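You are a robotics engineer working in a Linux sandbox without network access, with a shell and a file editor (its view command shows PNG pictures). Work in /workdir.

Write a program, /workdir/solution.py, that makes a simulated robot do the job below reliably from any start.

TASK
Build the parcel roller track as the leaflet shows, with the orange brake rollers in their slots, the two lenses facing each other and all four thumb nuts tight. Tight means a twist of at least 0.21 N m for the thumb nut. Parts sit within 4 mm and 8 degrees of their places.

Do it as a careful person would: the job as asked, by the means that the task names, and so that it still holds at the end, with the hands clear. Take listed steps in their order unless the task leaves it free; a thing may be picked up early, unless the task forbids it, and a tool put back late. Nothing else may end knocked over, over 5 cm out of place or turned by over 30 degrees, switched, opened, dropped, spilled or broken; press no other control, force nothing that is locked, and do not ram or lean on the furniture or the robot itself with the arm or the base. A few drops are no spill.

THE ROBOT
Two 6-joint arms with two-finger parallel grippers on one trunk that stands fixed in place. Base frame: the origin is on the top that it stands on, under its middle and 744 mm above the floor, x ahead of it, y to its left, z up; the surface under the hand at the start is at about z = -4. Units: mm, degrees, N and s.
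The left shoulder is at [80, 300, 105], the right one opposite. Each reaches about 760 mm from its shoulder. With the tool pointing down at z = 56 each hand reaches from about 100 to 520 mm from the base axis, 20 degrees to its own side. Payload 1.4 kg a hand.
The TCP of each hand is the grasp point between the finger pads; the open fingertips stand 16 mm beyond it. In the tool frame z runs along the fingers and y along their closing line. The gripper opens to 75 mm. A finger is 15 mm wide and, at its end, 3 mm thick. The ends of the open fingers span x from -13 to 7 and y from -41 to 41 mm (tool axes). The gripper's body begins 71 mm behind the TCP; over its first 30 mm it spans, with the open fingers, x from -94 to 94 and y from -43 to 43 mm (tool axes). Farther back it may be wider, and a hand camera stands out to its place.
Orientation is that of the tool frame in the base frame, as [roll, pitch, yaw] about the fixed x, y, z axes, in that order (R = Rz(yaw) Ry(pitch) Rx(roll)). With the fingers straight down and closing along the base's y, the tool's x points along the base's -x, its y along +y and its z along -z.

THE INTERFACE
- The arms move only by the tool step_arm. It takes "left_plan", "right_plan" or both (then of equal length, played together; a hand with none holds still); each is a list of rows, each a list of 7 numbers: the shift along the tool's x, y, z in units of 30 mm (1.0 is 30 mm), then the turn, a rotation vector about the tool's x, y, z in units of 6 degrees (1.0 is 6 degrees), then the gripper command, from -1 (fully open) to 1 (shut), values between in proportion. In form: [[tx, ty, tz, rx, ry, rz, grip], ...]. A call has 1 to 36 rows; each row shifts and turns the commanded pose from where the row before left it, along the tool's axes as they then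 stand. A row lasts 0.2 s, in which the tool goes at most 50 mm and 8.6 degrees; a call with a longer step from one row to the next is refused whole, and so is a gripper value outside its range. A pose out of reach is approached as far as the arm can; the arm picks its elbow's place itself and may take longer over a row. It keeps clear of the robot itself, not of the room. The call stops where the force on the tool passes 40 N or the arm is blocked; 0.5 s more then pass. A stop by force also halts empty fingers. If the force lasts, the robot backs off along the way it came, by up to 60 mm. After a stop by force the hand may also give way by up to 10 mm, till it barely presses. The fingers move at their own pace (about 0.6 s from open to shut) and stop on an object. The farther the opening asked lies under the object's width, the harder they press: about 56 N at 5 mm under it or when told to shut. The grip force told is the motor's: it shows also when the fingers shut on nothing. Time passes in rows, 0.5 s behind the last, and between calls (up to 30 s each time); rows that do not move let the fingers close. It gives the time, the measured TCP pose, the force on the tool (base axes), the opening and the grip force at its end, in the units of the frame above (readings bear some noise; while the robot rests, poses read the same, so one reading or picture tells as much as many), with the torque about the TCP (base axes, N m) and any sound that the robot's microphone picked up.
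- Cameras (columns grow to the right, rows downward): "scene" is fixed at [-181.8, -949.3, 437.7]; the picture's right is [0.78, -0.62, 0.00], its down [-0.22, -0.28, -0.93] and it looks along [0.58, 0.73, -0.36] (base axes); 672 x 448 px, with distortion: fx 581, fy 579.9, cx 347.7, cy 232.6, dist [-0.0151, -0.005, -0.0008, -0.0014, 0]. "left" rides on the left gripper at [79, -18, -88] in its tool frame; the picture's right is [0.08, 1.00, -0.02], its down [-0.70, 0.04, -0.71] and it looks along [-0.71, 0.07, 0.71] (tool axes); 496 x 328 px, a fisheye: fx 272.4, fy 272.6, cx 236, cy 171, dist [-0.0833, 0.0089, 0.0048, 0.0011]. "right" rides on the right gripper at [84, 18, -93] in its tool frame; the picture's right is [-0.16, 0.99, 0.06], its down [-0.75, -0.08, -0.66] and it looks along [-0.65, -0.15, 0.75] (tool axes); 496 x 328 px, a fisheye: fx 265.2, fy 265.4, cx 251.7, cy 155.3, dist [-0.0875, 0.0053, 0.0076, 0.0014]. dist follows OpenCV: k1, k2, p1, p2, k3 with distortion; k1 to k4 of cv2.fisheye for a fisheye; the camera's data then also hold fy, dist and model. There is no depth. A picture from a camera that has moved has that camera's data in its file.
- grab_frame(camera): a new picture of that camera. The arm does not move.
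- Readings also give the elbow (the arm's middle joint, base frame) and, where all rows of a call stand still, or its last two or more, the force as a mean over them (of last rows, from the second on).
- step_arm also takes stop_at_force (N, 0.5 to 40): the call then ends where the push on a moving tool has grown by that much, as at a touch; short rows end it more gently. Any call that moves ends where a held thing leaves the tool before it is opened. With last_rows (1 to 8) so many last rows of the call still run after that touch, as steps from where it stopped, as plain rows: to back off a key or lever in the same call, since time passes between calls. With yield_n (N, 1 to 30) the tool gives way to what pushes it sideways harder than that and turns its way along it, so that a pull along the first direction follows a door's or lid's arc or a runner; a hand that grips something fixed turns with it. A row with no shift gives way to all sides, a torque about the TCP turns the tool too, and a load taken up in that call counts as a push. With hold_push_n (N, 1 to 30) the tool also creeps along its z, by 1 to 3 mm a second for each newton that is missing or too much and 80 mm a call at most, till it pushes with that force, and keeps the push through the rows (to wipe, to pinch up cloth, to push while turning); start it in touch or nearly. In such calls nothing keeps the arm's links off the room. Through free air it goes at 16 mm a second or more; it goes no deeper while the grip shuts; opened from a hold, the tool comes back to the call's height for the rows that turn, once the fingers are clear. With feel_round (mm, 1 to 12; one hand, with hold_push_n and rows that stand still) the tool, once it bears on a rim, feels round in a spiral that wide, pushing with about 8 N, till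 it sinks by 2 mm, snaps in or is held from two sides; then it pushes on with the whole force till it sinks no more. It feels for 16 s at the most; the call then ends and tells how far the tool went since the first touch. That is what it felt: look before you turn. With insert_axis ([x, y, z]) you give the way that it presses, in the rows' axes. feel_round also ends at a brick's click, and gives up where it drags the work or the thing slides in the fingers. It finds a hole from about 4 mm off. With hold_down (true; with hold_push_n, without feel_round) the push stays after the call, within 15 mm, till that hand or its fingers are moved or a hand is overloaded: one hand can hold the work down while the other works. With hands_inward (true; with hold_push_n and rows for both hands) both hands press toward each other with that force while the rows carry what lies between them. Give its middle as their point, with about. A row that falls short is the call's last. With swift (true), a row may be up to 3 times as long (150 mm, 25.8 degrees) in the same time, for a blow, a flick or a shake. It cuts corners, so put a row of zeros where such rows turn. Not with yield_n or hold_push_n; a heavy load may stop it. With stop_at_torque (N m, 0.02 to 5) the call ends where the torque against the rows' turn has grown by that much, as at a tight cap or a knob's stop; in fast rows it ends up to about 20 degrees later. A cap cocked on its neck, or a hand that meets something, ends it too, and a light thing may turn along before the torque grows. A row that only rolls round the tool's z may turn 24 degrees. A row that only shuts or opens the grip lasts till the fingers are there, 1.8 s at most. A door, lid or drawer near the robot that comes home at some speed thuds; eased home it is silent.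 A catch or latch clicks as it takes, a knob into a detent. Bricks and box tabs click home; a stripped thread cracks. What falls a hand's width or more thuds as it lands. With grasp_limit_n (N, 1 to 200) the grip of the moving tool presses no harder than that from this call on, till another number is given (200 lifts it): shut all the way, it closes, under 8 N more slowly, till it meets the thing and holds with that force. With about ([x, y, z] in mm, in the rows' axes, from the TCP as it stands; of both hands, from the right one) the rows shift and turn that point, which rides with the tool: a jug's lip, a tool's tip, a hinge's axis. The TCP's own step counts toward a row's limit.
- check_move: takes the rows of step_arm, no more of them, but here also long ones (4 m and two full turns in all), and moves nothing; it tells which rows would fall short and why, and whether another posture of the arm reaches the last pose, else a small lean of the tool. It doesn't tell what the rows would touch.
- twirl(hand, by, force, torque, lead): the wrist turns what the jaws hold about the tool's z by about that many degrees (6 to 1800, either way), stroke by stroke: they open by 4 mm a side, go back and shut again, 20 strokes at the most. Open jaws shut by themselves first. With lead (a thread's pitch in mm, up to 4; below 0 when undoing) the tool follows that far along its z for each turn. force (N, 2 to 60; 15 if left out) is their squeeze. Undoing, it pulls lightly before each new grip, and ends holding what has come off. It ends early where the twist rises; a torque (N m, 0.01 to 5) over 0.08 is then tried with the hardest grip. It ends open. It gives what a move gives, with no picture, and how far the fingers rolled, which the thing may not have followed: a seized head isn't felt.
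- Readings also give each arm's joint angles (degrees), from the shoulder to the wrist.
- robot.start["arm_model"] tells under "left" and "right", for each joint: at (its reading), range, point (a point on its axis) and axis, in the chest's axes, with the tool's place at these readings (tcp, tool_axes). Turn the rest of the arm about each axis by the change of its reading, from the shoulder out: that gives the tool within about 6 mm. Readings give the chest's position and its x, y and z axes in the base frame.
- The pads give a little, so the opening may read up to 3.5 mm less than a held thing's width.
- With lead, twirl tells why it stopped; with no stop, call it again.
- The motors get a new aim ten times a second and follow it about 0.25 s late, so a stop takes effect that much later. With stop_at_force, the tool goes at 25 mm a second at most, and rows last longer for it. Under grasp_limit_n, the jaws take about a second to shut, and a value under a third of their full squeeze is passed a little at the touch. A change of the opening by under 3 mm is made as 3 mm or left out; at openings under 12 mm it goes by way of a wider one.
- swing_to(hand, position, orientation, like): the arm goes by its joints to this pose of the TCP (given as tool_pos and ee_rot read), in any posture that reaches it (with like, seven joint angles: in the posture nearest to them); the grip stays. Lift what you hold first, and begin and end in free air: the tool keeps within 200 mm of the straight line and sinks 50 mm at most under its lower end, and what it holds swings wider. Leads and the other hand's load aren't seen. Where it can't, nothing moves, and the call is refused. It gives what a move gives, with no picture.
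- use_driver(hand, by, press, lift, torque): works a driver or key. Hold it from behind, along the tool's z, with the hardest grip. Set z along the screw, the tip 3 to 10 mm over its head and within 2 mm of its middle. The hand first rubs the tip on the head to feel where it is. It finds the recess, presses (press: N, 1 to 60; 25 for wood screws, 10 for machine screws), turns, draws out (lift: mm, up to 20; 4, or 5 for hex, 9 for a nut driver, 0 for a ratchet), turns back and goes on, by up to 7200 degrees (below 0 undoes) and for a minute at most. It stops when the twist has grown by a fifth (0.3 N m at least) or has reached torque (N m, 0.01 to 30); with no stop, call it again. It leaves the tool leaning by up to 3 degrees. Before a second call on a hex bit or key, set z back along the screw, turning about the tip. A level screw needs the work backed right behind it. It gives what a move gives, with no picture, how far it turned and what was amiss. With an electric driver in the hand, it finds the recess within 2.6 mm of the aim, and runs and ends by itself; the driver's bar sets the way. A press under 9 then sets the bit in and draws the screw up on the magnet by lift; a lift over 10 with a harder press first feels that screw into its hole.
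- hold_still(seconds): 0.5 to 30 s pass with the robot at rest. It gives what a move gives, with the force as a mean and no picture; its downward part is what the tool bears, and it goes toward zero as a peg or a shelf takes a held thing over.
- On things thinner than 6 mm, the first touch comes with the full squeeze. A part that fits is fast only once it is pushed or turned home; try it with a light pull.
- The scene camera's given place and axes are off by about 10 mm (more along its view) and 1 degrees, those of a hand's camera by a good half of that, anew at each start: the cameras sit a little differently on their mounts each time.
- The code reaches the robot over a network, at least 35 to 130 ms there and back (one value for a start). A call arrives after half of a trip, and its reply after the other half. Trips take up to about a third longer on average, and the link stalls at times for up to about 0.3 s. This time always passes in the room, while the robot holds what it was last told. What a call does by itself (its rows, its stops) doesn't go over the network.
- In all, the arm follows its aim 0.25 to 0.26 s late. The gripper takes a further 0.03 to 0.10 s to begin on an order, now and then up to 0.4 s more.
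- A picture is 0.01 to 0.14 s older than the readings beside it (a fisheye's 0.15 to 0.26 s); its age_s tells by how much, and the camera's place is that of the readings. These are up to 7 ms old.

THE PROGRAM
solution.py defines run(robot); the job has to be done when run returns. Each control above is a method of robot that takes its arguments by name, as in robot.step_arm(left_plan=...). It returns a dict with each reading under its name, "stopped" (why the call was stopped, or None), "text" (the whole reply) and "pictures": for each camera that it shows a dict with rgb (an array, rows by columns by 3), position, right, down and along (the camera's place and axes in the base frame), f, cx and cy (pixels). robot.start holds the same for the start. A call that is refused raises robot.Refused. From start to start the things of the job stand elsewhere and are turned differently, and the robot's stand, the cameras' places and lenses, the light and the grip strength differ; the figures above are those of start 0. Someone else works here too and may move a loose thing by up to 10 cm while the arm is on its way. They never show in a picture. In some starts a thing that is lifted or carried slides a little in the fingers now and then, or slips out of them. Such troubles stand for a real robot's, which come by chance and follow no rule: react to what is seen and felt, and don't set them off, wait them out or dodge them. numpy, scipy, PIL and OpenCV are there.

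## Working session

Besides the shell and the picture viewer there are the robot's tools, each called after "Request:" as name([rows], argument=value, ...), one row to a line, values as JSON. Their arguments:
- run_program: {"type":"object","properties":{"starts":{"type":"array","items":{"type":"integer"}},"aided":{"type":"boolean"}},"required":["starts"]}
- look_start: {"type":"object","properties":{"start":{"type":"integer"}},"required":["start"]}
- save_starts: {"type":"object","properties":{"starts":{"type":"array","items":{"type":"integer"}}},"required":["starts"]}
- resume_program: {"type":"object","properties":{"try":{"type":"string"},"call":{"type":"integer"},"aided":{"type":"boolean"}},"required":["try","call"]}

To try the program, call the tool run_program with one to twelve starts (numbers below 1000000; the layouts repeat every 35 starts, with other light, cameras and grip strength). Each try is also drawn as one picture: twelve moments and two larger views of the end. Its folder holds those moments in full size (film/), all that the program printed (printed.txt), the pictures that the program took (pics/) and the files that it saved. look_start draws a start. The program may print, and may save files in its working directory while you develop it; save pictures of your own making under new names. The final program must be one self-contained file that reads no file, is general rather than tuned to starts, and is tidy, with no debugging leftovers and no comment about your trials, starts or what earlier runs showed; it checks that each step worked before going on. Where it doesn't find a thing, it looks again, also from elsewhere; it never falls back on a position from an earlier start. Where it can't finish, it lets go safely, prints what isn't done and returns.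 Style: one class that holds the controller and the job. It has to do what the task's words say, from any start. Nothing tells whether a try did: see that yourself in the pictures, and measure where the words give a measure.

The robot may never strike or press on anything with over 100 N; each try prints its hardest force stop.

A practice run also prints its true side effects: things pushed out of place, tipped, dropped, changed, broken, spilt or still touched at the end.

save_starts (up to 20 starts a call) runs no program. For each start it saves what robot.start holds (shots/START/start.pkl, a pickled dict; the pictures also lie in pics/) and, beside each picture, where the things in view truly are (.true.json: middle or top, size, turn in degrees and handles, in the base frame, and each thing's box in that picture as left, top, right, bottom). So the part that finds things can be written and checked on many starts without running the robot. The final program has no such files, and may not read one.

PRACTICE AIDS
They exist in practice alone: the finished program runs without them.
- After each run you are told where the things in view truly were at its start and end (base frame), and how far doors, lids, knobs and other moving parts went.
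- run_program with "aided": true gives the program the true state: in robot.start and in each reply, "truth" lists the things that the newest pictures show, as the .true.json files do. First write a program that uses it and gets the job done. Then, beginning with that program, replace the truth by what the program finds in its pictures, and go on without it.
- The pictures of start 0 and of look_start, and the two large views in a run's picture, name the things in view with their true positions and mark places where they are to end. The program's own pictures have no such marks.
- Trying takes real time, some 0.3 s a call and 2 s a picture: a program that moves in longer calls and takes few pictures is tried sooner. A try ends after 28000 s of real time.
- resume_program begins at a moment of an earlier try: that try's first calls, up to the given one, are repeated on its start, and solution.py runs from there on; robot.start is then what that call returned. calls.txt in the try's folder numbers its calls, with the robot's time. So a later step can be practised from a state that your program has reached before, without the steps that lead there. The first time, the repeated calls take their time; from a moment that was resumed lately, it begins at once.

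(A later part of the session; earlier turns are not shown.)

```bash
cd /workdir; cat src/60_handle.py
```

```text
    # ---- Handling

    def set_grip(self, hand, width, wait=True):
        arm = self.arm[hand]
        arm.grip = float(np.clip(1 - 2 * width / FULL_OPENING, -1, 1))
        if wait:
            self.order("step_arm", **{hand + "_plan": [[0] * 6 + [arm.grip]] * 3})

    def shut(self, hand, force=200):
        self.arm[hand].grip = 1.0
        self.order("step_arm", **{hand + "_plan": [[0] * 6 + [1.0]] * 6}, grasp_limit_n=force)

    def go(self, hand, posture):
        """Travels to a posture, with the other arm at rest."""
        self.rest(OTHER[hand])
        self.travel(hand, posture)

    def rest(self, hand):
        if np.abs(self.posture(hand) - REST[hand]).max() > 8:
            self.travel(hand, REST[hand])

    def above(self, hand, tool, most):
        """The posture as high over a tool pose as the arm reaches, up to a given height."""
        postures = self.posture_for(hand, self.eased(hand, np.array([pose([0, 0, lift]) @ tool for lift in np.arange(most, -1, -3)])))
        postures = postures[np.isfinite(postures[:, 0])]
        if not len(postures):
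            raise Trouble(f"out of the {hand} arm's reach")
        return postures[0]

    def rise(self, hand, height):
        self.glide(hand, pose([0, 0, height]) @ self.tool(hand), step=6, free=False)

    def press(self, hand, push):
        self.follow(hand, [self.posture(hand)], rest=3, free=False, push=push)

    def settle(self, hand, goal, point, weights, tolerance, tries, free=True):
        goal = self.eased(hand, goal)
        for _ in range(tries):
            if np.linalg.norm(weights * self.miss(hand, goal, point)) < tolerance:
                break
            self.steer(hand, goal, point, weights, free)

    def confirm(self, hand, part):
        """Looks whether a part that no hand holds is about where it is thought to be.

        A beam looks alike all along, so one that has moved is sought afresh from where its ends show.
        """
        before = self.where(part)
        self.look(hand, part)
        if part.parent is self.base:
            self.follow_base(hand)
        if part.share == 0:
            self.look(hand, part)
        if part.share == 0 or part.kind in BEAMS and part.parent is None and self.moved(part, before) > 7:
            self.lose(part)

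    def pick(self, move):
        hand, part, fit = move.hand, move.part, FITS[move.part.kind]
        arm, width = self.arm[hand], fit.width * self.size

        def aim(lift=0.0):
            return pose([0, 0, lift]) @ self.where(part) @ move.take @ move.grip

        gap = np.nan_to_num(self.room(hand, part, aim()[None], width + 8)[0])
        self.snags.append(aim())  # till it has worked
        self.set_grip(hand, width + np.clip(4 + gap, 7, 16), wait=False)
        self.go(hand, self.above(hand, aim(), 65))
        self.confirm(hand, part)
        for _ in range(3):
            self.glide(hand, aim(part.mesh.high[2] * self.size - move.grip[2, 3] + 22))
            self.confirm(hand, part)
            self.settle(hand, aim(self.tool(hand)[2, 3] - aim()[2, 3]), PADS, np.array([0.6, 0.6, 0.3, 0.1, 0.1, 0.3]), 1.0, tries=3)
            self.glide(hand, aim(), step=5, free=False)
            self.settle(hand, aim(), PADS, np.array([1, 1, 0.8, 0.3, 0.3, 0.6]), 1.3, tries=4)
            self.say("at grip", part.share, self.miss(hand, aim(), PADS))  # DEV
            if np.linalg.norm(self.miss(hand, aim(), PADS)[:3]) < 3.5:
                break
        else:
            self.lose(part, "can't be reached by the fingers")
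        self.shut(hand)
        self.say("width", arm.width, width)  # DEV
        if not -4.5 < arm.width - width < 4:
            self.lose(part, "isn't gripped squarely")
        self.snags.pop()
        self.take_over(move)
        self.rise(hand, 50)
        self.look(hand)
        self.say("held", part.share, self.mean[part.delta])  # DEV

    def rake(self, nut):
        """Draws a nut nearer with shut fingers that reach out aslant over its far edge. Tells whether they can.

        The stroke is too short to roll the nut over.
        """
        hand = self.nearer(self.where(nut)[:3, 3])[0]
        x, y, _ = self.where(nut)[:3, 3] - self.arm[hand].foot
        angles = box(range(-36, 37, 4), np.r_[113:118, 119:150:3], (-98, -90, -82, 82, 90, 98))
        edge = pose(self.size * nut.mesh.high * (1, 0, 1) + (3, 0, 0))
        tools = np.array([pose(turn=rot([0, 0, np.degrees(np.arctan2(y, x)) + yaw])) @ edge
                          @ pose(turn=rot([0, pitch, 0]) @ rot([0, 0, roll])) for yaw, pitch, roll in angles])

        def aims(lift):
            return pose(apply(self.where(nut), [0, 0, lift])) @ tools @ pose([-2.5, 0, -FINGER[0][0]])

        costs = self.effort(hand, nut, aims(0), 20, -FITS["nut"].width * self.size)
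        costs += np.abs(np.abs(angles) - (0, 150, 90)) @ (0.1, 0.25, 0.4)
        best = costs.argmin()
        self.say("== rake", hand, angles[best], costs[best], self.where(nut)[:2, 3], self.reply["t"])  # DEV
        if np.isinf(costs[best]):
            return False
        self.set_grip(hand, 0, wait=False)
        self.go(hand, self.above(hand, aims(0)[best], 45))
        self.confirm(hand, nut)
        self.glide(hand, aims(14)[best])
        self.confirm(hand, nut)
        self.settle(hand, aims(10)[best], PADS, np.array([0.6, 0.6, 0.3, 0.1, 0.1, 0.1]), 0.8, tries=4)
        self.glide(hand, aims(-2)[best], step=3, free=False)
        self.press(hand, 2)
        self.say("on nut", self.miss(hand, aims(0)[best], PADS))  # DEV
        stroke = pose(-20 * unit(tools[best, :3, 2] * (1, 1, 0)))
        self.glide(hand, stroke @ self.tool(hand), step=3, free=False, push=1.5)
        self.say("raked", self.miss(hand, stroke @ aims(0)[best], PADS))  # DEV
        self.rise(hand, 45)
        before = self.where(nut)
        self.attach(nut, None, pose([0, 0, -self.bench]) @ stroke @ before, self.lying("nut", 2))
        if not self.rematch(self.snap(hand), nut, (0, 6, 12, 20)) or self.moved(nut, before) < 5:
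            self.lose(nut, "didn't follow the fingers")
        return True

    def take_over(self, move):
        """Lets a part ride on the hand that has shut on it, centred and squared by the pads."""
        part, meant = move.part, move.grip[:3, :3].T
        found = inverse(self.tool(move.hand)) @ self.where(part) @ self.variants(part.kind)[0]
        turns = rotvec(found[:, :3, :3] @ meant.T)
        off = turns[np.linalg.norm(turns, axis=1).argmin()]
        centre, turn = self.size * np.array([0, 0, FITS[part.kind].height]), rot([0, off[1], 0]) @ meant
        self.attach(part, move.hand, pose(apply(found[0], centre) * (1, 0, 1) - turn @ centre, turn), np.zeros(6))
        self.allow_slip(part, [1, 0.6, 1, 0.7 + 0.2 * abs(off[0]), 1.5, 0.5 + 0.2 * abs(off[2])])
        self.arm[move.hand].held = part
        self.loosen(self.arm[move.hand].bias, [0.6, 0.2, 0.6, 0.5, 0.4, 0.1], keep=0.0)

    def hold(self, move):
        return inverse(self.tool(move.hand)) @ self.where(move.part)

    def aim(self, move, lift):
        """The tool's pose that has the held part so high over its seat."""
        over = pose([0, 0, lift]) @ self.seat_pose(move.seat) @ move.aside @ move.put
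        return self.eased(move.hand, over @ inverse(self.hold(move)))

    def ends(self, part):
        return np.outer([-0.92, 0.92], [part.mesh.high[0] * self.size, 0, 0])

    def offsets(self, move):
        """How far both ends of a part are from where they belong."""
        ends = self.ends(move.part)
        return apply(self.where(move.part), ends) - apply(self.seat_pose(move.seat) @ move.put, ends)

    def pin(self, move):
        """Notes that both ends of the held part are guided by the studs."""
        (frame, slopes), (_, below) = self.frame(move.part), self.frame(self.base)
        rows = [adjoint(pose(-end))[:2] @ (slopes - below) for end in apply(frame, self.ends(move.part))]
        self.observe(np.vstack(rows), -self.offsets(move)[:, :2].ravel(), np.full(4, 0.5))

    def watch(self, move):
        """Brings the free hand to where it sees the held part's nearer end and its seat from the side. Tells whether it could."""
        hand, sight = OTHER[move.hand], self.where(self.arm[move.hand].camera)[:3, 2]
        end = max(apply(self.where(move.part), self.ends(move.part)), key=lambda point: SIDE[hand] * point[1])
        across = np.degrees(np.arctan2(sight[1], sight[0])) + self.random.normal([90, -90], 15)
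        return any(self.view([hand], end, distance, 35, across) for distance in (190, 270))

    def line_up(self, move, lift, tolerance, tries, free=True):
        """Steers the held part to a height over its seat, minding most what the seat leaves least room for."""
        lever = np.radians(move.part.mesh.high[0])
        weights = np.array([1, 1, 0.3, *[max(0.3 * lever, 0.4)] * 2, 0.05 if move.part.kind == "nut" else max(lever, 0.3)])
        self.settle(move.hand, self.aim(move, lift), self.hold(move)[:3, 3], weights, tolerance, tries, free)

    def sunk(self, move, lift):
        """Whether both ends of the held part have come down to about a height, at once or after another nudge."""
        for nudges in (0, 1):
            self.line_up(move, lift, 0, nudges, free=False)
            for hand in move.watchers:
                self.look(hand)
            self.show(f"sunk{lift:.0f}", move)  # DEV
            if self.offsets(move)[:, 2].max() < lift + 4:
                return True
        return False

    def engage(self, move, attempt):
        """Lines the held part up over its seat and lowers it till the seat guides it. Tells whether it went in."""
        hand, part = move.hand, move.part
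        entry, bottom = FITS[part.kind].entry * self.size, NUT.start * self.size * (part.kind == "nut")
        x, y, across = self.random.normal(0, min(0.3 * attempt, 1), 3)
        move.aside = pose([x, y, 0], rot([0, 0, across / 5]))
        self.glide(hand, self.aim(move, entry + 9), step=5, free=not attempt)
        self.look(hand)
        self.follow_base(hand)
        self.show("near", move)  # DEV
        if part.kind in (*BEAMS, "stop") and not attempt or attempt % 3 == 2:
            move.watchers = [hand, OTHER[hand]][:1 + self.watch(move)]
            self.show(f"watch{len(move.watchers)}", move)  # DEV
        self.line_up(move, entry + 4, 1.2, 3)
        for watcher in move.watchers:
            self.look(watcher)
        self.line_up(move, entry + 4, 0.8, 6)
        self.show("set", move)  # DEV
        self.line_up(move, entry - 3, 0, 1, free=False)
        self.show("in", move)  # DEV
        for depth in (7, 16)[:1 + (part.kind in BEAMS)]:
            self.glide(hand, self.aim(move, max(entry - depth, bottom)), step=3, free=False)
            if not self.sunk(move, max(entry - depth, bottom)):
                return False
        return True

    def bottom_out(self, move):
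        """Lowers the part that its seat guides and presses it home. Tells whether it went all the way down."""
        hand, bottom = move.hand, NUT.start * self.size * (move.part.kind == "nut")
        if move.part.kind in BEAMS:
            self.pin(move)
        move.aside = np.eye(4)
        for push, tolerance in ((4, 2.5), (8, 3), (14, 4.9 * self.size if bottom else 4)):
            self.glide(hand, self.aim(move, bottom - 2), step=5, free=False)
            self.press(hand, push)
            self.look(hand)
            self.show("down", move)  # DEV
            heights = self.offsets(move)[:, 2] - bottom
            if heights.mean() < tolerance and heights.max() < tolerance + 2:
                return True
        return False

    def let_go(self, move):
        hand, part, width = move.hand, move.part, FITS[move.part.kind].width * self.size
        gap = np.nan_to_num(self.room(hand, part, self.tool(hand)[None], width)[0])
        self.arm[hand].held = None
        self.set_grip(hand, width + np.clip(gap + 1, 4, 12))
        height = NUT.start * (part.kind == "nut" and move.seat.parent is not None)
        self.attach(part, move.seat.parent, pose([0, 0, height]) @ move.seat.local, np.zeros(6))
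        self.doubt(part, 1.5)
        self.rise(hand, 55)
        self.confirm(hand, part)

    def set_down(self, move):
        """Leaves the held part on the bench."""
        self.go(move.hand, self.above(move.hand, self.aim(move, 0), 45))
        self.look(move.hand)
        self.glide(move.hand, self.aim(move, 8), step=6)
        self.glide(move.hand, self.aim(move, -2), step=3, free=False)
        self.press(move.hand, 4)
        self.let_go(move)

    def place(self, move):
        """Puts the held part into its seat. What sits on the studs isn't lifted again, since it would jam."""
        hand, part, seat = move.hand, move.part, move.seat
        self.go(hand, self.above(hand, self.aim(move, FITS[part.kind].entry * self.size), 30))
        self.look(hand)
        self.follow_base(hand)
        self.show("hover", move)  # DEV
        for attempt in range(9):
            placed = self.engage(move, attempt) and (self.bottom_out(move) or part.kind in BEAMS)
            self.doubt(self.base, 0.4)
            if placed:
                break
        else:
            self.snags.append(self.aim(move, 0))
            raise Trouble(f"the {part.kind} doesn't go in")
        self.let_go(move)
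        self.say("after", attempt, part.share, self.mean[part.delta], "base", self.mean[self.base.delta])  # DEV
        seat.part = part
        if part.kind != "nut":
            self.inspect(seat)
            seat.done = True

    def inspect(self, seat):
        """Makes sure that a part sits in its seat, looking from more sides while that is in doubt. If not, it counts as loose.

        How deep an upright part has gone shows only from the side.
        """
        part, ends = seat.part, self.ends(seat.part)
        heading = yaw_of(self.where(part)) + np.array([0, 180])

        def seated():
            return (np.abs(apply(inverse(self.seat_pose(seat)) @ self.where(part), ends) - ends) < (4.5, 3.3, 3.3)).all()

        if part.kind not in UPRIGHTS and seated():
            return
        for bearing in (55, -55, 90, 25):
            middle = apply(self.where(part), [0, 0, part.mesh.high[2] / 2])
            self.view(self.nearer(middle), middle, 200, 35, heading + bearing, part)
            self.say("inspect", part.share, self.mean[part.delta])  # DEV
            if part.share != 0 and seated():
                return
        self.attach(part, None, pose([0, 0, -self.bench]) @ self.where(part), np.ones(6))
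        seat.part, seat.done = None, False
        raise Trouble(f"the {part.kind} doesn't sit right")

    # ---- Screwing

    def plan_strokes(self, seat):
        """The hand, the grip and the run of clockwise angles that turn a nut farthest in one go."""
        (grips, awkward), yaws, options = self.grips("nut"), np.arange(0, -360, -5), []
        tools = self.seat_pose(seat) @ np.array([pose(turn=rot([0, 0, yaw])) for yaw in yaws]) @ grips[:, None]
        for hand, number in product(HANDS, np.flatnonzero(awkward < 1)):
            blocked = np.flatnonzero(np.tile(self.effort(hand, seat.part, tools[number], 12, NUT.spare) > 7, 2))
            first, count = blocked[np.diff(blocked).argmax()] + 1, np.diff(blocked).max() - 1
            options.append((count - 6 * awkward[number], hand, grips[number], -5.0 * np.arange(first, first + count)))
        _, hand, grip, run = max(options, key=lambda option: option[0])
        if len(run) < 10:
            raise Trouble("no hand can turn the nut")
        return hand, grip, run

    def wrench(self, hand, postures):
        """Turns on in small steps with a hard grip while the twist rises. Tells whether the nut is tight."""
        self.shut(hand)
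        shift = self.arm[hand].joints - self.posture(hand)
        for step, posture in enumerate(postures[1:] - postures[0] + self.posture(hand)):
            self.send(hand, posture[None] + shift + 0.8 * FRICTION * np.clip((posture - self.posture(hand)) / 0.2, -1, 1))
            twist = abs(self.reply[hand + "_torque"][2])
            self.say("wrench", self.reply[hand + "_torque"], self.reply[hand + "_ft_force"], posture - self.posture(hand))  # DEV
            if twist > NUT.tight or step > 3 and twist < NUT.snug:
                break
        return twist > NUT.tight

    def tighten(self, seat):
        """Runs a nut down its stud in strokes, with a grip so light that it slips before the thread is harmed."""
        nut, (hand, grip, run) = seat.part, self.plan_strokes(seat)
        opening, turned, snug = FITS["nut"].width * self.size + NUT.spare, 0.0, False
        self.say("== strokes", hand, grip[:3, 2], run[[0, -1]])  # DEV

        def height():
            return self.where(nut)[2, 3] - self.seat_pose(seat)[2, 3]

        def tools(yaws):
            lift = np.clip(height(), 0, NUT.start * self.size + 3) + 2
            return self.seat_pose(seat) @ np.array([pose([0, 0, lift], rot([0, 0, yaw])) for yaw in yaws]) @ grip

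        def path(yaws):
            postures = self.posture_for(hand, self.eased(hand, tools(yaws)))
            return postures[np.isfinite(postures[:, 0])]

        self.set_grip(hand, opening, wait=False)
        self.go(hand, self.above(hand, tools(run)[0], 40))
        self.confirm(hand, nut)
        self.glide(hand, tools(run)[0], step=5)
        while not seat.done and turned < 2 * 360 * NUT.start / NUT.pitch:
            self.settle(hand, tools(run)[0], PADS, np.array([1, 1, 0.7, 0.2, 0.2, 0.05]), 1.2, tries=3)
            if snug or height() < 1.5:
                seat.done = self.wrench(hand, path(np.arange(run[0], run[-1], -2.5)[:30]))
            if not seat.done:
                self.shut(hand, NUT.squeeze)
                first = np.linalg.norm(tools(run)[:, :3, 0] - self.tool(hand)[:3, 0], axis=1).argmin()
                stroke = np.linspace(run[first], run[-1], int((run[first] - run[-1]) / 7.5) + 2)
                snug = not self.follow(hand, path(stroke[1:]), rest=0, free=False, push=2, stop_at_torque=NUT.snug)
                turned += run[0] - run[-1]
                self.say("stroke", snug, turned, self.miss(hand, tools(run)[-1], PADS), self.arm[hand].width)  # DEV
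            self.follow(hand, [self.posture(hand)], rest=0, free=False)
            self.set_grip(hand, opening)
            if not seat.done:
                last = np.linalg.norm(tools(run)[:, :3, 0] - self.tool(hand)[:3, 0], axis=1).argmin()
                self.follow(hand, path(np.linspace(run[last], run[0], int((run[0] - run[last]) / 7.5) + 2)), free=False)
                self.anchor(hand, self.arm[hand].aim)
            self.loosen(nut.delta, [0, 0, 0.7, 0, 0, 0])
            self.doubt(self.base, 0.2)
            self.confirm(hand, nut)
            self.say("  nut", nut.share, height(), self.mean[self.base.delta])  # DEV
        self.rise(hand, 45)
        if not seat.done:
            raise Trouble("a nut doesn't get tight")
```

```bash
cd /workdir; cat src/00_head.py src/05_init.py src/10_model.py
```

```text
"""Builds the parcel roller track with two soft arms and their hand cameras.

The program keeps one Kalman filter over the arms' calibration, the kit's size and every part's pose. Each picture
updates it by fitting the outlines of the parts' models to the edges seen. All moves are aimed in that estimate.
Lengths are in mm and angles in degrees.
"""
from contextlib import contextmanager, suppress
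from functools import cache
from itertools import islice, product
from operator import attrgetter

import cv2
import numpy as np
from scipy.optimize import linear_sum_assignment
from scipy.spatial import ConvexHull
from scipy.spatial.transform import Rotation


class Record:
    """Named values."""

    def __init__(self, **values):
        vars(self).update(values)


HANDS = ("left", "right")
OTHER = {"left": "right", "right": "left"}
SIDE = {"left": 1, "right": -1}

# The arm: each joint's offset from the one before and its axis, then the TCP's offset from the last joint.
LINKS = np.array([[0, 0, 0], [20, 0, 105], [0, 0, 264], [-60, 0, 245], [0, 0, 74], [0, 0, 0]], float)
AXES = np.eye(3)[[2, 1, 1, 1, 0, 2]]
TCP = np.array([44, 0, 166.3])
LIMITS = np.array([[-144, -80, 26, -85, -75, -115], [144, 112, 168, 85.5, 75, 115]])
WEIGHTS = [(1, 13.7, (0, 0, 130)), (2, 9.8, (-50, 0, 120)), (3, 4.9, (0, 0, 55)), (5, 9.8, (10, 0, 55))]
SAG = np.array([0, 0.045, 0.02, 0.42, 0.6, 0.85])  # degrees that a link droops under each N m
PLAY = np.array([0.22, 0.06, 0.04, 0.05, 0.10, 0.10])  # how far a link trails its motor
GIVE = np.degrees(1 / np.array([80, 80, 80, 10, 10, 10]))  # degrees that a motor yields to each N m
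FRICTION = np.array([0.44, 0.36, 0.36, 0.76, 0.66, 0.82])  # how far an unloaded motor trails its command
DRAG = np.array([0, 0.12, 0.125, 0.4, 0.6, 0.6])  # how much farther under each N m
JERK = np.array([0.08, 0.18, 0.22, 0.16, 0.10, 0.14])  # by how much a joint that moves misses its aim
SLACK = np.array([0.10, 0.08, 0.08, 0.15, 0.15, 0.20])  # what the calibration leaves unexplained
REST = {hand: np.array([15.0 * SIDE[hand], -33, 76, 78, 0, 0]) for hand in HANDS}
# The left arm's postures for looking over the bench, with the camera on one side of the fingers and then on the other.
SWEEP = np.array([[swing, 0, 85, 77, 36 * way, -96 * way]
                  for way, swings in ((1, (-45, -20, 10, 35, 60)), (-1, (80, 50, 20, -10, -40, -65, -90))) for swing in swings])
# Where on the base plate the left hand looks to calibrate itself, from how far, how steeply and toward which bearing.
CLOSE_VIEWS = ((0, 330, 55, -45), (-150, 200, 60, -60), (-260, 200, 80, 30), (-200, 170, 35, -20), (-100, 200, 85, 0))
FULL_OPENING = 75.0
PADS = np.array([0, 0, 10.0])  # the middle of what the fingertips touch, in the tool's frame
TILTS = np.r_[-54:-42:3, -42:42:6, 42:55:3]  # of the fingers against a part's upright
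# A finger's cross sections: z, its thickness at the front, the x and thickness of its ridge, the x of its back edge.
FINGER = ((16, 2.5, 0, 2.7, -4.5), (0, 7, -5, 7.3, -16), (-20, 13.5, -15, 18, -40), (-40, 21, -27, 35, -71),
          (-56, 26, -35, 44, -90), (-80, 26, -35, 44, -90))
# Boxes round the arm, by the frame that they ride on: -1 is the foot, 0 to 5 the joints, 6 the tool.
HULL = {-1: [((-45, 55), (-42, 42), (0, 140)), ((-38, 38), (-102, 102), (0, 8))],
        1: [((-36, 36), (-42, 42), (-35, 300))],
        2: [((-92, -28), (-36, 36), (-10, 280))],
        3: [((-85, 30), (-32, 32), (0, 108))],
        6: [((-75, -13), (-31, 31), (-170, -100)), ((-94, 6), (-48, 48), (-100, -66))]}

# The kit at size 1, in the base plate's frame: x along the arrow, z up from the bench. Its loose parts lie within
# the spread of the plate's middle.
KIT = Record(plate=12.0, stud_x=156.0, stud_y=69.0, stud_r=4.0, stud_top=81.0, thread=66.0, post_x=-185.0, post_y=69.0,
             post_w=5.0, post_top=62.0, pocket_x=186.0, pocket_top=32.0, pocket_in_x=5.8, pocket_in_y=51.8,
             pocket_out_x=8.8, pocket_out_y=54.6, tail=-80.2, neck=39.6, tip=80.8, shaft=7.3, barb=21.7,
             pitch=36.0, slot=4.15, slot_floor=21.0, chamfer=2.4, axis=38.0, hole=4.4, barrel=57.3, axle=3.2, lens_z=36.5,
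             lens_r=8.3, spread=590.0)
# How each part is held and put in: its width and the height of the grip on it, how far the fingertips reach beyond that,
# the grip's turns about z and shifts along x, the turns about z and about x that leave the part the same, how far it sinks
# onto its seat, and its weight in N.
FITS = {kind: Record(width=width, height=height, depth=depth, sides=sides, shifts=shifts, yaws=yaws, spins=spins, entry=entry,
                     weight=weight)
        for kinds, width, height, depth, sides, shifts, yaws, spins, entry, weight in (
            (["rail"], 18, 17, 12, [0], (0, -36, 36, -72, 72), (0, 180), [0], 69, 2.7),
            (["bar"], 18, 13, 6, [0], range(-90, 91, 30), (0, 180), [0], 35, 1.3),
            (["roller", "brake"], 28, 0, 6, [0], (0, -15, 15), (0, 180), (0, -10, 10, -20, 20), 22, 0.6),
            (["nut"], 27.5, 11, 7, [0], [0], range(0, 360, 15), [0], 15, 0.1),
            (["sensor", "reflector"], 24, 36, 9, (0, 90, 180, 270), [0], [0], [0], 22, 0.3),
            (["stop"], 8, 60, 11, [0], (0, -20, 20), (0, 180), [0], 20, 0.7)) for kind in kinds}
# How each part shows from above: how many there are, the pictures' layer and the contrast that counts as faint in it, the
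# heights at which it shows, how high its origin lies, half its length, and the turn after which it looks the same.
SIGNS = {kind: Record(count=count, layer=layer, faint=faint, levels=levels, lift=lift, reach=reach, period=period)
         for kind, count, layer, faint, levels, lift, reach, period in (
             ("base", 1, "yellow", 0.15, [12.05], 0, 82, 360),
             ("rail", 2, "bright", 0.08, [33], 0, 170, 180),
             ("bar", 2, "green", 0.12, [14], 0, 170, 180),
             ("roller", 6, "blue", 0.15, [25], 20.3, 60, 180),
             ("brake", 2, "orange", 0.25, [25], 20.3, 60, 180),
             ("sensor", 1, "yellow", 0.2, [8, 44], 0, 17, 90),
             ("reflector", 1, "red", 0.2, [8, 46], 0, 17, 90),
             ("stop", 1, "dark", 0.08, [32, 52, 72], 5.7, 50, 180),
             ("nut", 4, "dark", 0.1, [13], 0, 14, 1))}
# A nut: how high over its seat the thread takes, its pitch, how far the fingers open round it, their squeeze in N while it
# runs down, and the twists in N m that the wrist reads, friction included, when it is snug and when it is tight.
NUT = Record(start=7.0, pitch=1.25, spare=16.0, squeeze=12, snug=0.25, tight=0.55)
RACKS = {"roller": (44, 24, 9), "brake": (44, 24, 9), "stop": (33, 24, 27)}  # half length, half width and height
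BEAMS, BLOCKS, UPRIGHTS = ("rail", "bar"), ("sensor", "reflector"), ("sensor", "reflector", "stop")
# The leaflet at width 1: its height, its lean, and the middle and the scale of its view from above.
LEAFLET = Record(height=0.722, lean=30.0, plan=(0, -0.315, 0.116), scale=0.000728)
CREASE = 0.75  # the cosine under which two faces meet in an edge that shows
CELL = 2.5  # of the maps of the bench
MIDDLE, BENCH = ((60, 540), (-400, 440)), ((-150, 850), (-900, 850))
HUES = {"red": (0, 15), "orange": (23, 17), "yellow": (50, 20), "green": (125, 55), "blue": (218, 30)}  # middle and spread
SHADES = {"hole": 0.1, "dark": 0.65, "plate": 0.7, "bench": 1.0, "rail": 1.5, "steel": 1.6, "shank": 0.8, "white": 2.0,
          "red": 0.7, "orange": 0.9, "yellow": 1.3, "green": 0.6, "blue": 0.8, "wood": 0.6, "arm": 0.4}
CLEAREST_FIRST = ["base", "roller", "bar", "brake", "sensor", "reflector", "rail", "stop", "nut"]
TONES = list(HUES) + [tone for tone in SHADES if tone not in HUES]


def rot(vector):
    return cv2.Rodrigues(np.radians(np.asarray(vector, float)))[0]


def rotvec(matrix):
    return Rotation.from_matrix(matrix).as_rotvec(degrees=True)


def pose(place=(0, 0, 0), turn=None):
    result = np.eye(4)
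    result[:3, 3] = place
    if turn is not None:
        result[:3, :3] = turn
    return result


def nudge(delta):
    return pose(delta[:3], rot(delta[3:6]))


def inverse(frame):
    return pose(-frame[:3, :3].T @ frame[:3, 3], frame[:3, :3].T)


def apply(frame, points):
    shift = frame[:3, 3] if frame.ndim == 2 else frame[:, None, :3, 3]
    return np.asarray(points, float) @ frame[..., :3, :3].swapaxes(-1, -2) + shift


def unit(vectors):
    return vectors / (np.linalg.norm(vectors, axis=-1, keepdims=True) + 1e-12)


def wrap(angle, period=360.0):
    return (angle + period / 2) % period - period / 2


def yaw_of(frame):
    return np.degrees(np.arctan2(frame[1, 0], frame[0, 0]))


def adjoint(frame):
    """Takes a small shift and turn along a frame's own axes to the same motion in the axes that it is given in."""
    turn, (x, y, z) = frame[:3, :3], np.radians(frame[:3, 3])
    result = np.zeros((6, 6))
    result[:3, :3] = result[3:, 3:] = turn
    result[:3, 3:] = np.array([[0, -z, y], [z, 0, -x], [-y, x, 0]]) @ turn
    return result


def box(xs, ys, zs):
    return np.array(list(product(xs, ys, zs)), float)


def can(radius, ends, at=(0, 0, 0), axis=2, sides=20):
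    angles = np.arange(sides) * 2 * np.pi / sides
    radius *= 1 + (np.pi / sides) ** 2 / 4
    points = [(radius * np.cos(angle), radius * np.sin(angle), end) for end in ends for angle in angles]
    return np.roll(points, axis + 1, axis=1) + at


def mesh(solids):
    """Faces and edges of a shape made of convex solids, each given as (tone, corner points)."""
    planes, owners, edges, first = [], [], [], 0
    for number, (_, points) in enumerate(solids):
        hull = ConvexHull(points)
        _, keep, face = np.unique(hull.equations.round(4) + 0.0, axis=0, return_index=True, return_inverse=True)
        face = face.ravel() + len(planes)
        for own, (corners, neighbours) in enumerate(zip(hull.simplices + first, hull.neighbors)):
            edges += [(corners[k - 2], corners[k - 1], face[own], face[other])
                      for k, other in enumerate(neighbours) if face[own] < face[other]]
        planes += list(hull.equations[keep])
        owners += [number] * len(keep)
        first += len(points)
    planes, owners, edges = np.array(planes), np.array(owners), np.array(edges)
    corners = np.vstack([points for _, points in solids])
    return Record(corners=corners, planes=planes, owners=owners, edges=edges,
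                  starts=np.searchsorted(owners, np.arange(len(solids))),
                  tones=np.array([TONES.index(tone) for tone, _ in solids])[owners],
                  sharp=(planes[edges[:, 2], :3] * planes[edges[:, 3], :3]).sum(1) < CREASE,
                  low=corners.min(0), high=corners.max(0))


def lattice(low, high, step):
    return box(*(np.linspace(a, b, int((b - a) / step) + 2) for a, b in zip(low, high)))


def distance_to(shape, points):
    """How far points lie outside a shape at the least; negative inside."""
    flat, least = points.reshape(-1, 3).T, np.inf
    for planes in np.split(shape.planes, shape.starts[1:]):
        least = np.minimum(least, (planes[:, :3] @ flat + planes[:, 3:]).max(0))
    return least.reshape(points.shape[:-1])


def finger_sections(opening):
    """The corners of both fingers' cross sections from tip to root, in the tool's frame."""
    return np.array([[[(x, side * (opening / 2 + y), z) for x, y in ((7.5, 0), (7.5, front), (ridge, thick), (back, 2), (back, 0))]
                      for z, front, ridge, thick, back in FINGER] for side in (-1, 1)])


@cache
def finger_mesh(opening):
    return mesh([("arm", part.reshape(-1, 3)) for finger in finger_sections(opening) for part in (finger[:3], finger[2:])])


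def kit_solids(k=KIT):
    """The parts' shapes at size 1. Their origins lie in the middle of the underside, a roller's on its axis."""
    skin = 0.1
    base = [("plate", box((-200, 200), (-90, 90), (0, k.plate))),
            ("yellow", box((k.tail, k.neck), (-k.shaft, k.shaft), (k.plate, k.plate + skin))),
            ("yellow", np.vstack([box([k.neck], (-k.barb, k.barb), (k.plate, k.plate + skin)),
                                  box([k.tip], [0], (k.plate, k.plate + skin))])),
            ("plate", box((k.pocket_x - k.pocket_out_x, k.pocket_x + k.pocket_out_x),
                          (-k.pocket_out_y, k.pocket_out_y), (k.plate, k.pocket_top))),
            ("hole", box((k.pocket_x - k.pocket_in_x, k.pocket_x + k.pocket_in_x),
                         (-k.pocket_in_y, k.pocket_in_y), (k.pocket_top, k.pocket_top + skin)))]
    for x, y in product((-k.stud_x, k.stud_x), (-k.stud_y, k.stud_y)):
        base += [("shank", can(k.stud_r, (k.plate, k.thread), (x, y, 0), sides=12)),
                 ("steel", np.vstack([can(k.stud_r, (k.thread, k.stud_top - 1.5), (x, y, 0), sides=12),
                                      can(k.stud_r - 1, [k.stud_top], (x, y, 0), sides=12)]))]
    for tone, y in (("red", k.post_y), ("yellow", -k.post_y)):
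        wide, narrow = (-k.post_w, k.post_w), (1.2 - k.post_w, k.post_w - 1.2)
        base.append((tone, np.vstack([box(wide, wide, (k.plate, k.post_top - 3)),
                                      box(narrow, narrow, [k.post_top])]) + (k.post_x, y, 0)))
    slots = (np.arange(8) - 3.5) * k.pitch
    rail = [("rail", box((-170, 170), (-9, 9), (0, k.slot_floor)))]
    for span in np.column_stack([[-170, *slots + k.slot], [*slots - k.slot, 170]]):
        crown = span + k.chamfer * np.array([1, -1]) * (np.abs(span) < 170)
        rail.append(("rail", np.vstack([box(span, (-9, 9), (k.slot_floor, 34 - k.chamfer)), box(crown, (-9, 9), [34])])))

    def holes(top):
        return [("hole", can(k.hole, (top, top + skin), (x, 0, 0), sides=12)) for x in (-k.stud_x, k.stud_x)]

    def roller(tone):
        return [(tone, can(14, (-k.barrel, k.barrel), axis=0, sides=28)), ("steel", can(k.axle, (-76, 76), axis=0, sides=12))]

    def block(tone, lens):
        return [(tone, box((-12, 12), (-12, 12), (0, 50))), (lens, can(k.lens_r, (12, 12.5), (0, 0, k.lens_z), axis=0))]

    return {"base": base, "rail": rail + holes(34), "bar": [("green", box((-170, 170), (-9, 9), (0, 20)))] + holes(20),
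            "roller": roller("blue"), "brake": roller("orange"),
            "nut": [("dark", can(13.65, (4, 16), sides=24)), ("hole", can(4.15, (16, 16 + skin), sides=12)),
                    ("shank", can(7.5, (0, 4), sides=12))],
            "stop": [("dark", box((-50, 50), (-4, 4), (0, 75)))],
            "sensor": block("yellow", "hole"), "reflector": block("red", "white")}


class Trouble(Exception):
    """A step did not work."""


class Job:
    def __init__(self, robot):
        self.robot, self.random = robot, np.random.default_rng(0)
        self.meshes = {kind: mesh(solids) for kind, solids in kit_solids().items()}
        self.mean, self.cov = np.zeros(0), np.zeros((0, 0))
        self.unknowns([0.05, 5], [1, -5])
        self.base, self.parts, self.furniture, self.arm = None, [], [], {}
        self.steps, self.snags, self.extent, self.last_seen, self.reply = [], [], None, {}, robot.start
        for hand in HANDS:
            tool = self.tool_reading(robot.start, hand)
            arm = self.arm[hand] = Record(foot=np.array([60.0, 300 * SIDE[hand], 0]), aim=tool, grip=-1.0, held=None,
                                          width=FULL_OPENING, play=np.zeros(6), trim=np.zeros((2, 6)))
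            arm.joints = self.joints_for(hand, tool)
            arm.offsets, arm.slack = self.unknowns([0.7, 0.7, 0.7, 2.5, 2, 2.5]), self.unknowns(SLACK)
            arm.bias = self.unknowns(np.zeros(6))
            arm.stand = self.unknowns([12, 4, 3, 0.25, 0.3, 0], [0, 0, 0, 0, -1.1, 0])
            mount = inverse(tool) @ self.camera_pose(robot.start["pictures"][hand])
            arm.camera = self.new_thing("camera", hand, mount, [5, 4, 7, 0.5, 0.6, 0.4])
            arm.fingers = Record(kind="arm", parent=hand)
            arm.hull = {link: Record(kind="arm", parent=hand, mesh=mesh([("arm", box(*span)) for span in spans]))
                        for link, spans in HULL.items()}
            arm.hull[7] = Record(kind="arm", parent=hand, mesh=mesh([("arm", self.camera_points(mount))]))
            self.read(hand, tool)
            frame, slopes = self.tool_frame(hand)
            self.observe(adjoint(pose(-frame[:3, 3]))[:2] @ slopes, (tool - frame)[:2, 3], [3, 3])

    # ---- Kinematics

    def links(self, hand, joints):
        """The frames of the six joints and of the tool, for one set of joint angles or many."""
        frames = [pose(self.arm[hand].foot)]
        for offset, axis, angle in zip(LINKS, AXES, np.radians(joints).T[..., None, None]):
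            cross = np.zeros((4, 4))
            cross[:3, :3] = np.cross(np.eye(3), axis)
            frames.append(frames[-1] @ (pose(offset) + np.sin(angle) * cross + (1 - np.cos(angle)) * (cross @ cross)))
        return frames[1:] + [frames[-1] @ pose(TCP)]

    def joints_for(self, hand, tools):
        """Joint angles for one tool pose or many; NaN where it is out of reach."""
        turn = tools[..., :3, :3]
        wrist = tools[..., :3, 3] - turn @ TCP - self.arm[hand].foot
        swing = np.arctan2(wrist[..., 1], wrist[..., 0])
        cos, sin = np.cos(swing)[..., None], np.sin(swing)[..., None]
        outward, across = cos * turn[..., 0, :] + sin * turn[..., 1, :], cos * turn[..., 1, :] - sin * turn[..., 0, :]
        pitch = np.arctan2(outward[..., 2], turn[..., 2, 2]) % (2 * np.pi)
        out = np.hypot(wrist[..., 0], wrist[..., 1]) - LINKS[1, 0] - LINKS[4, 2] * np.sin(pitch)
        up = wrist[..., 2] - LINKS[1, 2] - LINKS[4, 2] * np.cos(pitch)
        upper, fore = np.linalg.norm(LINKS[2:4], axis=1)
        cosine = (out ** 2 + up ** 2 - upper ** 2 - fore ** 2) / (2 * upper * fore)
        bend = np.arccos(np.where(np.abs(cosine) < 1, cosine, np.nan))
        shoulder = np.arctan2(out, up) - np.arctan2(fore * np.sin(bend), upper + fore * np.cos(bend))
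        elbow = bend - np.arctan2(LINKS[3, 0], LINKS[3, 2])
        return np.degrees(np.stack([swing, shoulder, elbow, pitch - shoulder - elbow,
                                    -np.arcsin(np.clip(across[..., 2], -1, 1)),
                                    np.arctan2(across[..., 0], across[..., 1])], -1))

    def torques(self, hand, joints, weights):
        """What the joints bear in N m under weights, each given as (link, N, place on the link)."""
        frames = np.array(self.links(hand, joints))
        axes, torques = np.einsum("kij,kj->ki", frames[:6, :3, :3], AXES), np.zeros(6)
        for link, weight, place in weights:
            levers = apply(frames[link], place) - frames[:6, :3, 3]
            torques += weight / 1000 * np.cross(levers, axes)[:, 2] * (np.arange(6) <= link)
        return torques

    def stand(self, hand):
        """Takes the arm from where it is read to stand to where it truly stands."""
        arm = self.arm[hand]
        return pose(arm.foot) @ nudge(self.mean[arm.stand]) @ pose(-arm.foot)

    def posture(self, hand):
        """The true joint angles."""
        arm = self.arm[hand]
        return arm.joints + arm.sag - PLAY * arm.play + self.mean[arm.offsets] + self.mean[arm.slack]

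    def posture_for(self, hand, tools):
        """The true joint angles for true tool poses; NaN where the arm can't take them."""
        joints = self.joints_for(hand, inverse(self.stand(hand)) @ tools)
        return np.where(self.leeway(hand, joints)[..., None] >= 0, joints, np.nan)

    def leeway(self, hand, joints):
        """How far true joint angles stay from the nearest limit, and from bringing the wrist over the foot."""
        offsets, slopes = self.mean[self.arm[hand].offsets], np.radians(np.cumsum(joints[..., 1:4], -1))
        outreach = LINKS[1, 0] + np.cos(slopes) @ LINKS[2:5, 0] + np.sin(slopes) @ LINKS[2:5, 2]
        margins = np.minimum(joints - np.maximum(offsets, 0) - LIMITS[0], LIMITS[1] - joints + np.minimum(offsets, 0))
        return np.minimum(margins.min(-1), (outreach - 35) / 4)

    def eased(self, hand, tools):
        """Tool poses, leaned outward about the load or the fingertips as far as the wrist's limit requires."""
        arm, shape, tools = self.arm[hand], tools.shape, tools.reshape(-1, 4, 4).copy()
        point = arm.held.local[:3, 3] if arm.held else np.array([0, 0, FINGER[0][0]])
        pivots, most = apply(tools, [point])[:, 0], LIMITS[1, 3] + min(self.mean[arm.offsets][3], 0) - 1.5
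        for _ in range(5):
            joints = np.nan_to_num(self.joints_for(hand, inverse(self.stand(hand)) @ tools))
            swing, lean = np.radians(joints[:, 0]), 0.7 * np.clip(joints[:, [3]] - most, 0, 7)
            turns = Rotation.from_rotvec(lean * np.column_stack([np.sin(swing), -np.cos(swing), 0 * swing]), degrees=True)
            tools[:, :3, :3] = turns.as_matrix() @ tools[:, :3, :3]
            tools[:, :3, 3] = pivots - tools[:, :3, :3] @ point
        return tools.reshape(shape)

    # ---- The estimate

    def unknowns(self, spreads, values=0.0):
        """Adds unknowns to the filter and returns where they stand in it."""
        first, count = len(self.mean), len(spreads)
        self.mean = np.append(self.mean, np.zeros(count) + values)
        self.cov = np.pad(self.cov, (0, count))
        self.cov[first:, first:] = np.diag(np.square(spreads))
        return slice(first, first + count)

    def loosen(self, where, spreads, keep=1.0):
        """Keeps a share of what is known of some unknowns and adds doubt to them."""
        keep = np.zeros(len(spreads)) + keep
        self.mean[where] *= keep
        self.cov[where] *= keep[:, None]
        self.cov[:, where] *= keep
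        self.cov[where, where] += np.diag(np.square(spreads))

    def observe(self, slopes, surplus, noise):
        """Updates the estimate by how far some measurements exceed what it foretold."""
        gain = self.cov @ slopes.T @ np.linalg.inv(slopes @ self.cov @ slopes.T + np.diag(np.square(noise)))
        self.mean, self.cov = self.mean + gain @ surplus, self.cov - gain @ slopes @ self.cov

    @property
    def size(self):
        return self.mean[0]

    @property
    def bench(self):
        return self.mean[1]

    def tool_frame(self, hand):
        """The tool's true pose and how it moves with each unknown."""
        arm, stand = self.arm[hand], self.stand(hand)
        frames = stand @ np.array(self.links(hand, self.posture(hand)))
        axes = np.einsum("kij,kj->ki", frames[:6, :3, :3], AXES)
        slopes = np.zeros((6, len(self.mean)))
        slopes[:, arm.slack] = slopes[:, arm.offsets] = np.hstack([np.radians(np.cross(frames[:6, :3, 3], axes)), axes]).T
        slopes[:, arm.stand] = adjoint(stand @ pose(arm.foot))
        return frames[-1], slopes

    def frame(self, thing):
        """A thing's true pose and how it moves with each unknown. It rides on the bench, a hand or another part."""
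        if thing.parent is None:
            below, slopes = pose((0, 0, self.bench)), np.zeros((6, len(self.mean)))
            slopes[2, 1] = 1
        elif thing.parent in HANDS:
            below, slopes = self.tool_frame(thing.parent)
        else:
            below, slopes = self.frame(thing.parent)
            slopes[:3, 0] += below[:3, :3] @ thing.local[:3, 3]
            below = below @ pose((self.size - 1) * thing.local[:3, 3])
        delta = self.mean[thing.delta]
        shifted = below @ thing.local @ pose(delta[:3])
        slopes[:, thing.delta] = adjoint(shifted)
        return shifted @ pose(turn=rot(delta[3:])), slopes

    def where(self, thing):
        return self.frame(thing)[0]

    def tool(self, hand):
        return self.tool_frame(hand)[0]

    def new_thing(self, kind, parent, local, spreads):
        return Record(kind=kind, parent=parent, local=local, delta=self.unknowns(spreads), mesh=self.meshes.get(kind),
                      share=None, points=0, sides=np.zeros(4))

    def attach(self, thing, parent, local, spreads):
        thing.parent, thing.local = parent, local
        self.loosen(thing.delta, spreads, keep=0.0)

    def allow_slip(self, part, spreads):
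        """Adds doubt to a held part's pose: shifts and turns between the pads, in the tool's axes."""
        root = adjoint(inverse(part.local) @ pose(PADS)) * spreads
        self.cov[part.delta, part.delta] += root @ root.T

    def doubt(self, part, amount):
        """Allows for a part having moved by about so many mm."""
        if part.parent in HANDS:
            self.allow_slip(part, np.minimum(amount, [50, 0.5, 50, 0.5, 50, 0.5]) * [1, 0.2, 1.3, 0.6, 2.2, 0.5])
        elif part.parent is None:
            self.loosen(part.delta, self.lying(part.kind, amount))
        else:
            self.loosen(part.delta, amount * np.append(np.full(4, 0.7), np.full(2, min(40 / SIGNS[part.kind].reach, 1))))

    def scale_of(self, thing):
        return self.size if thing.kind in self.meshes else 1.0
```

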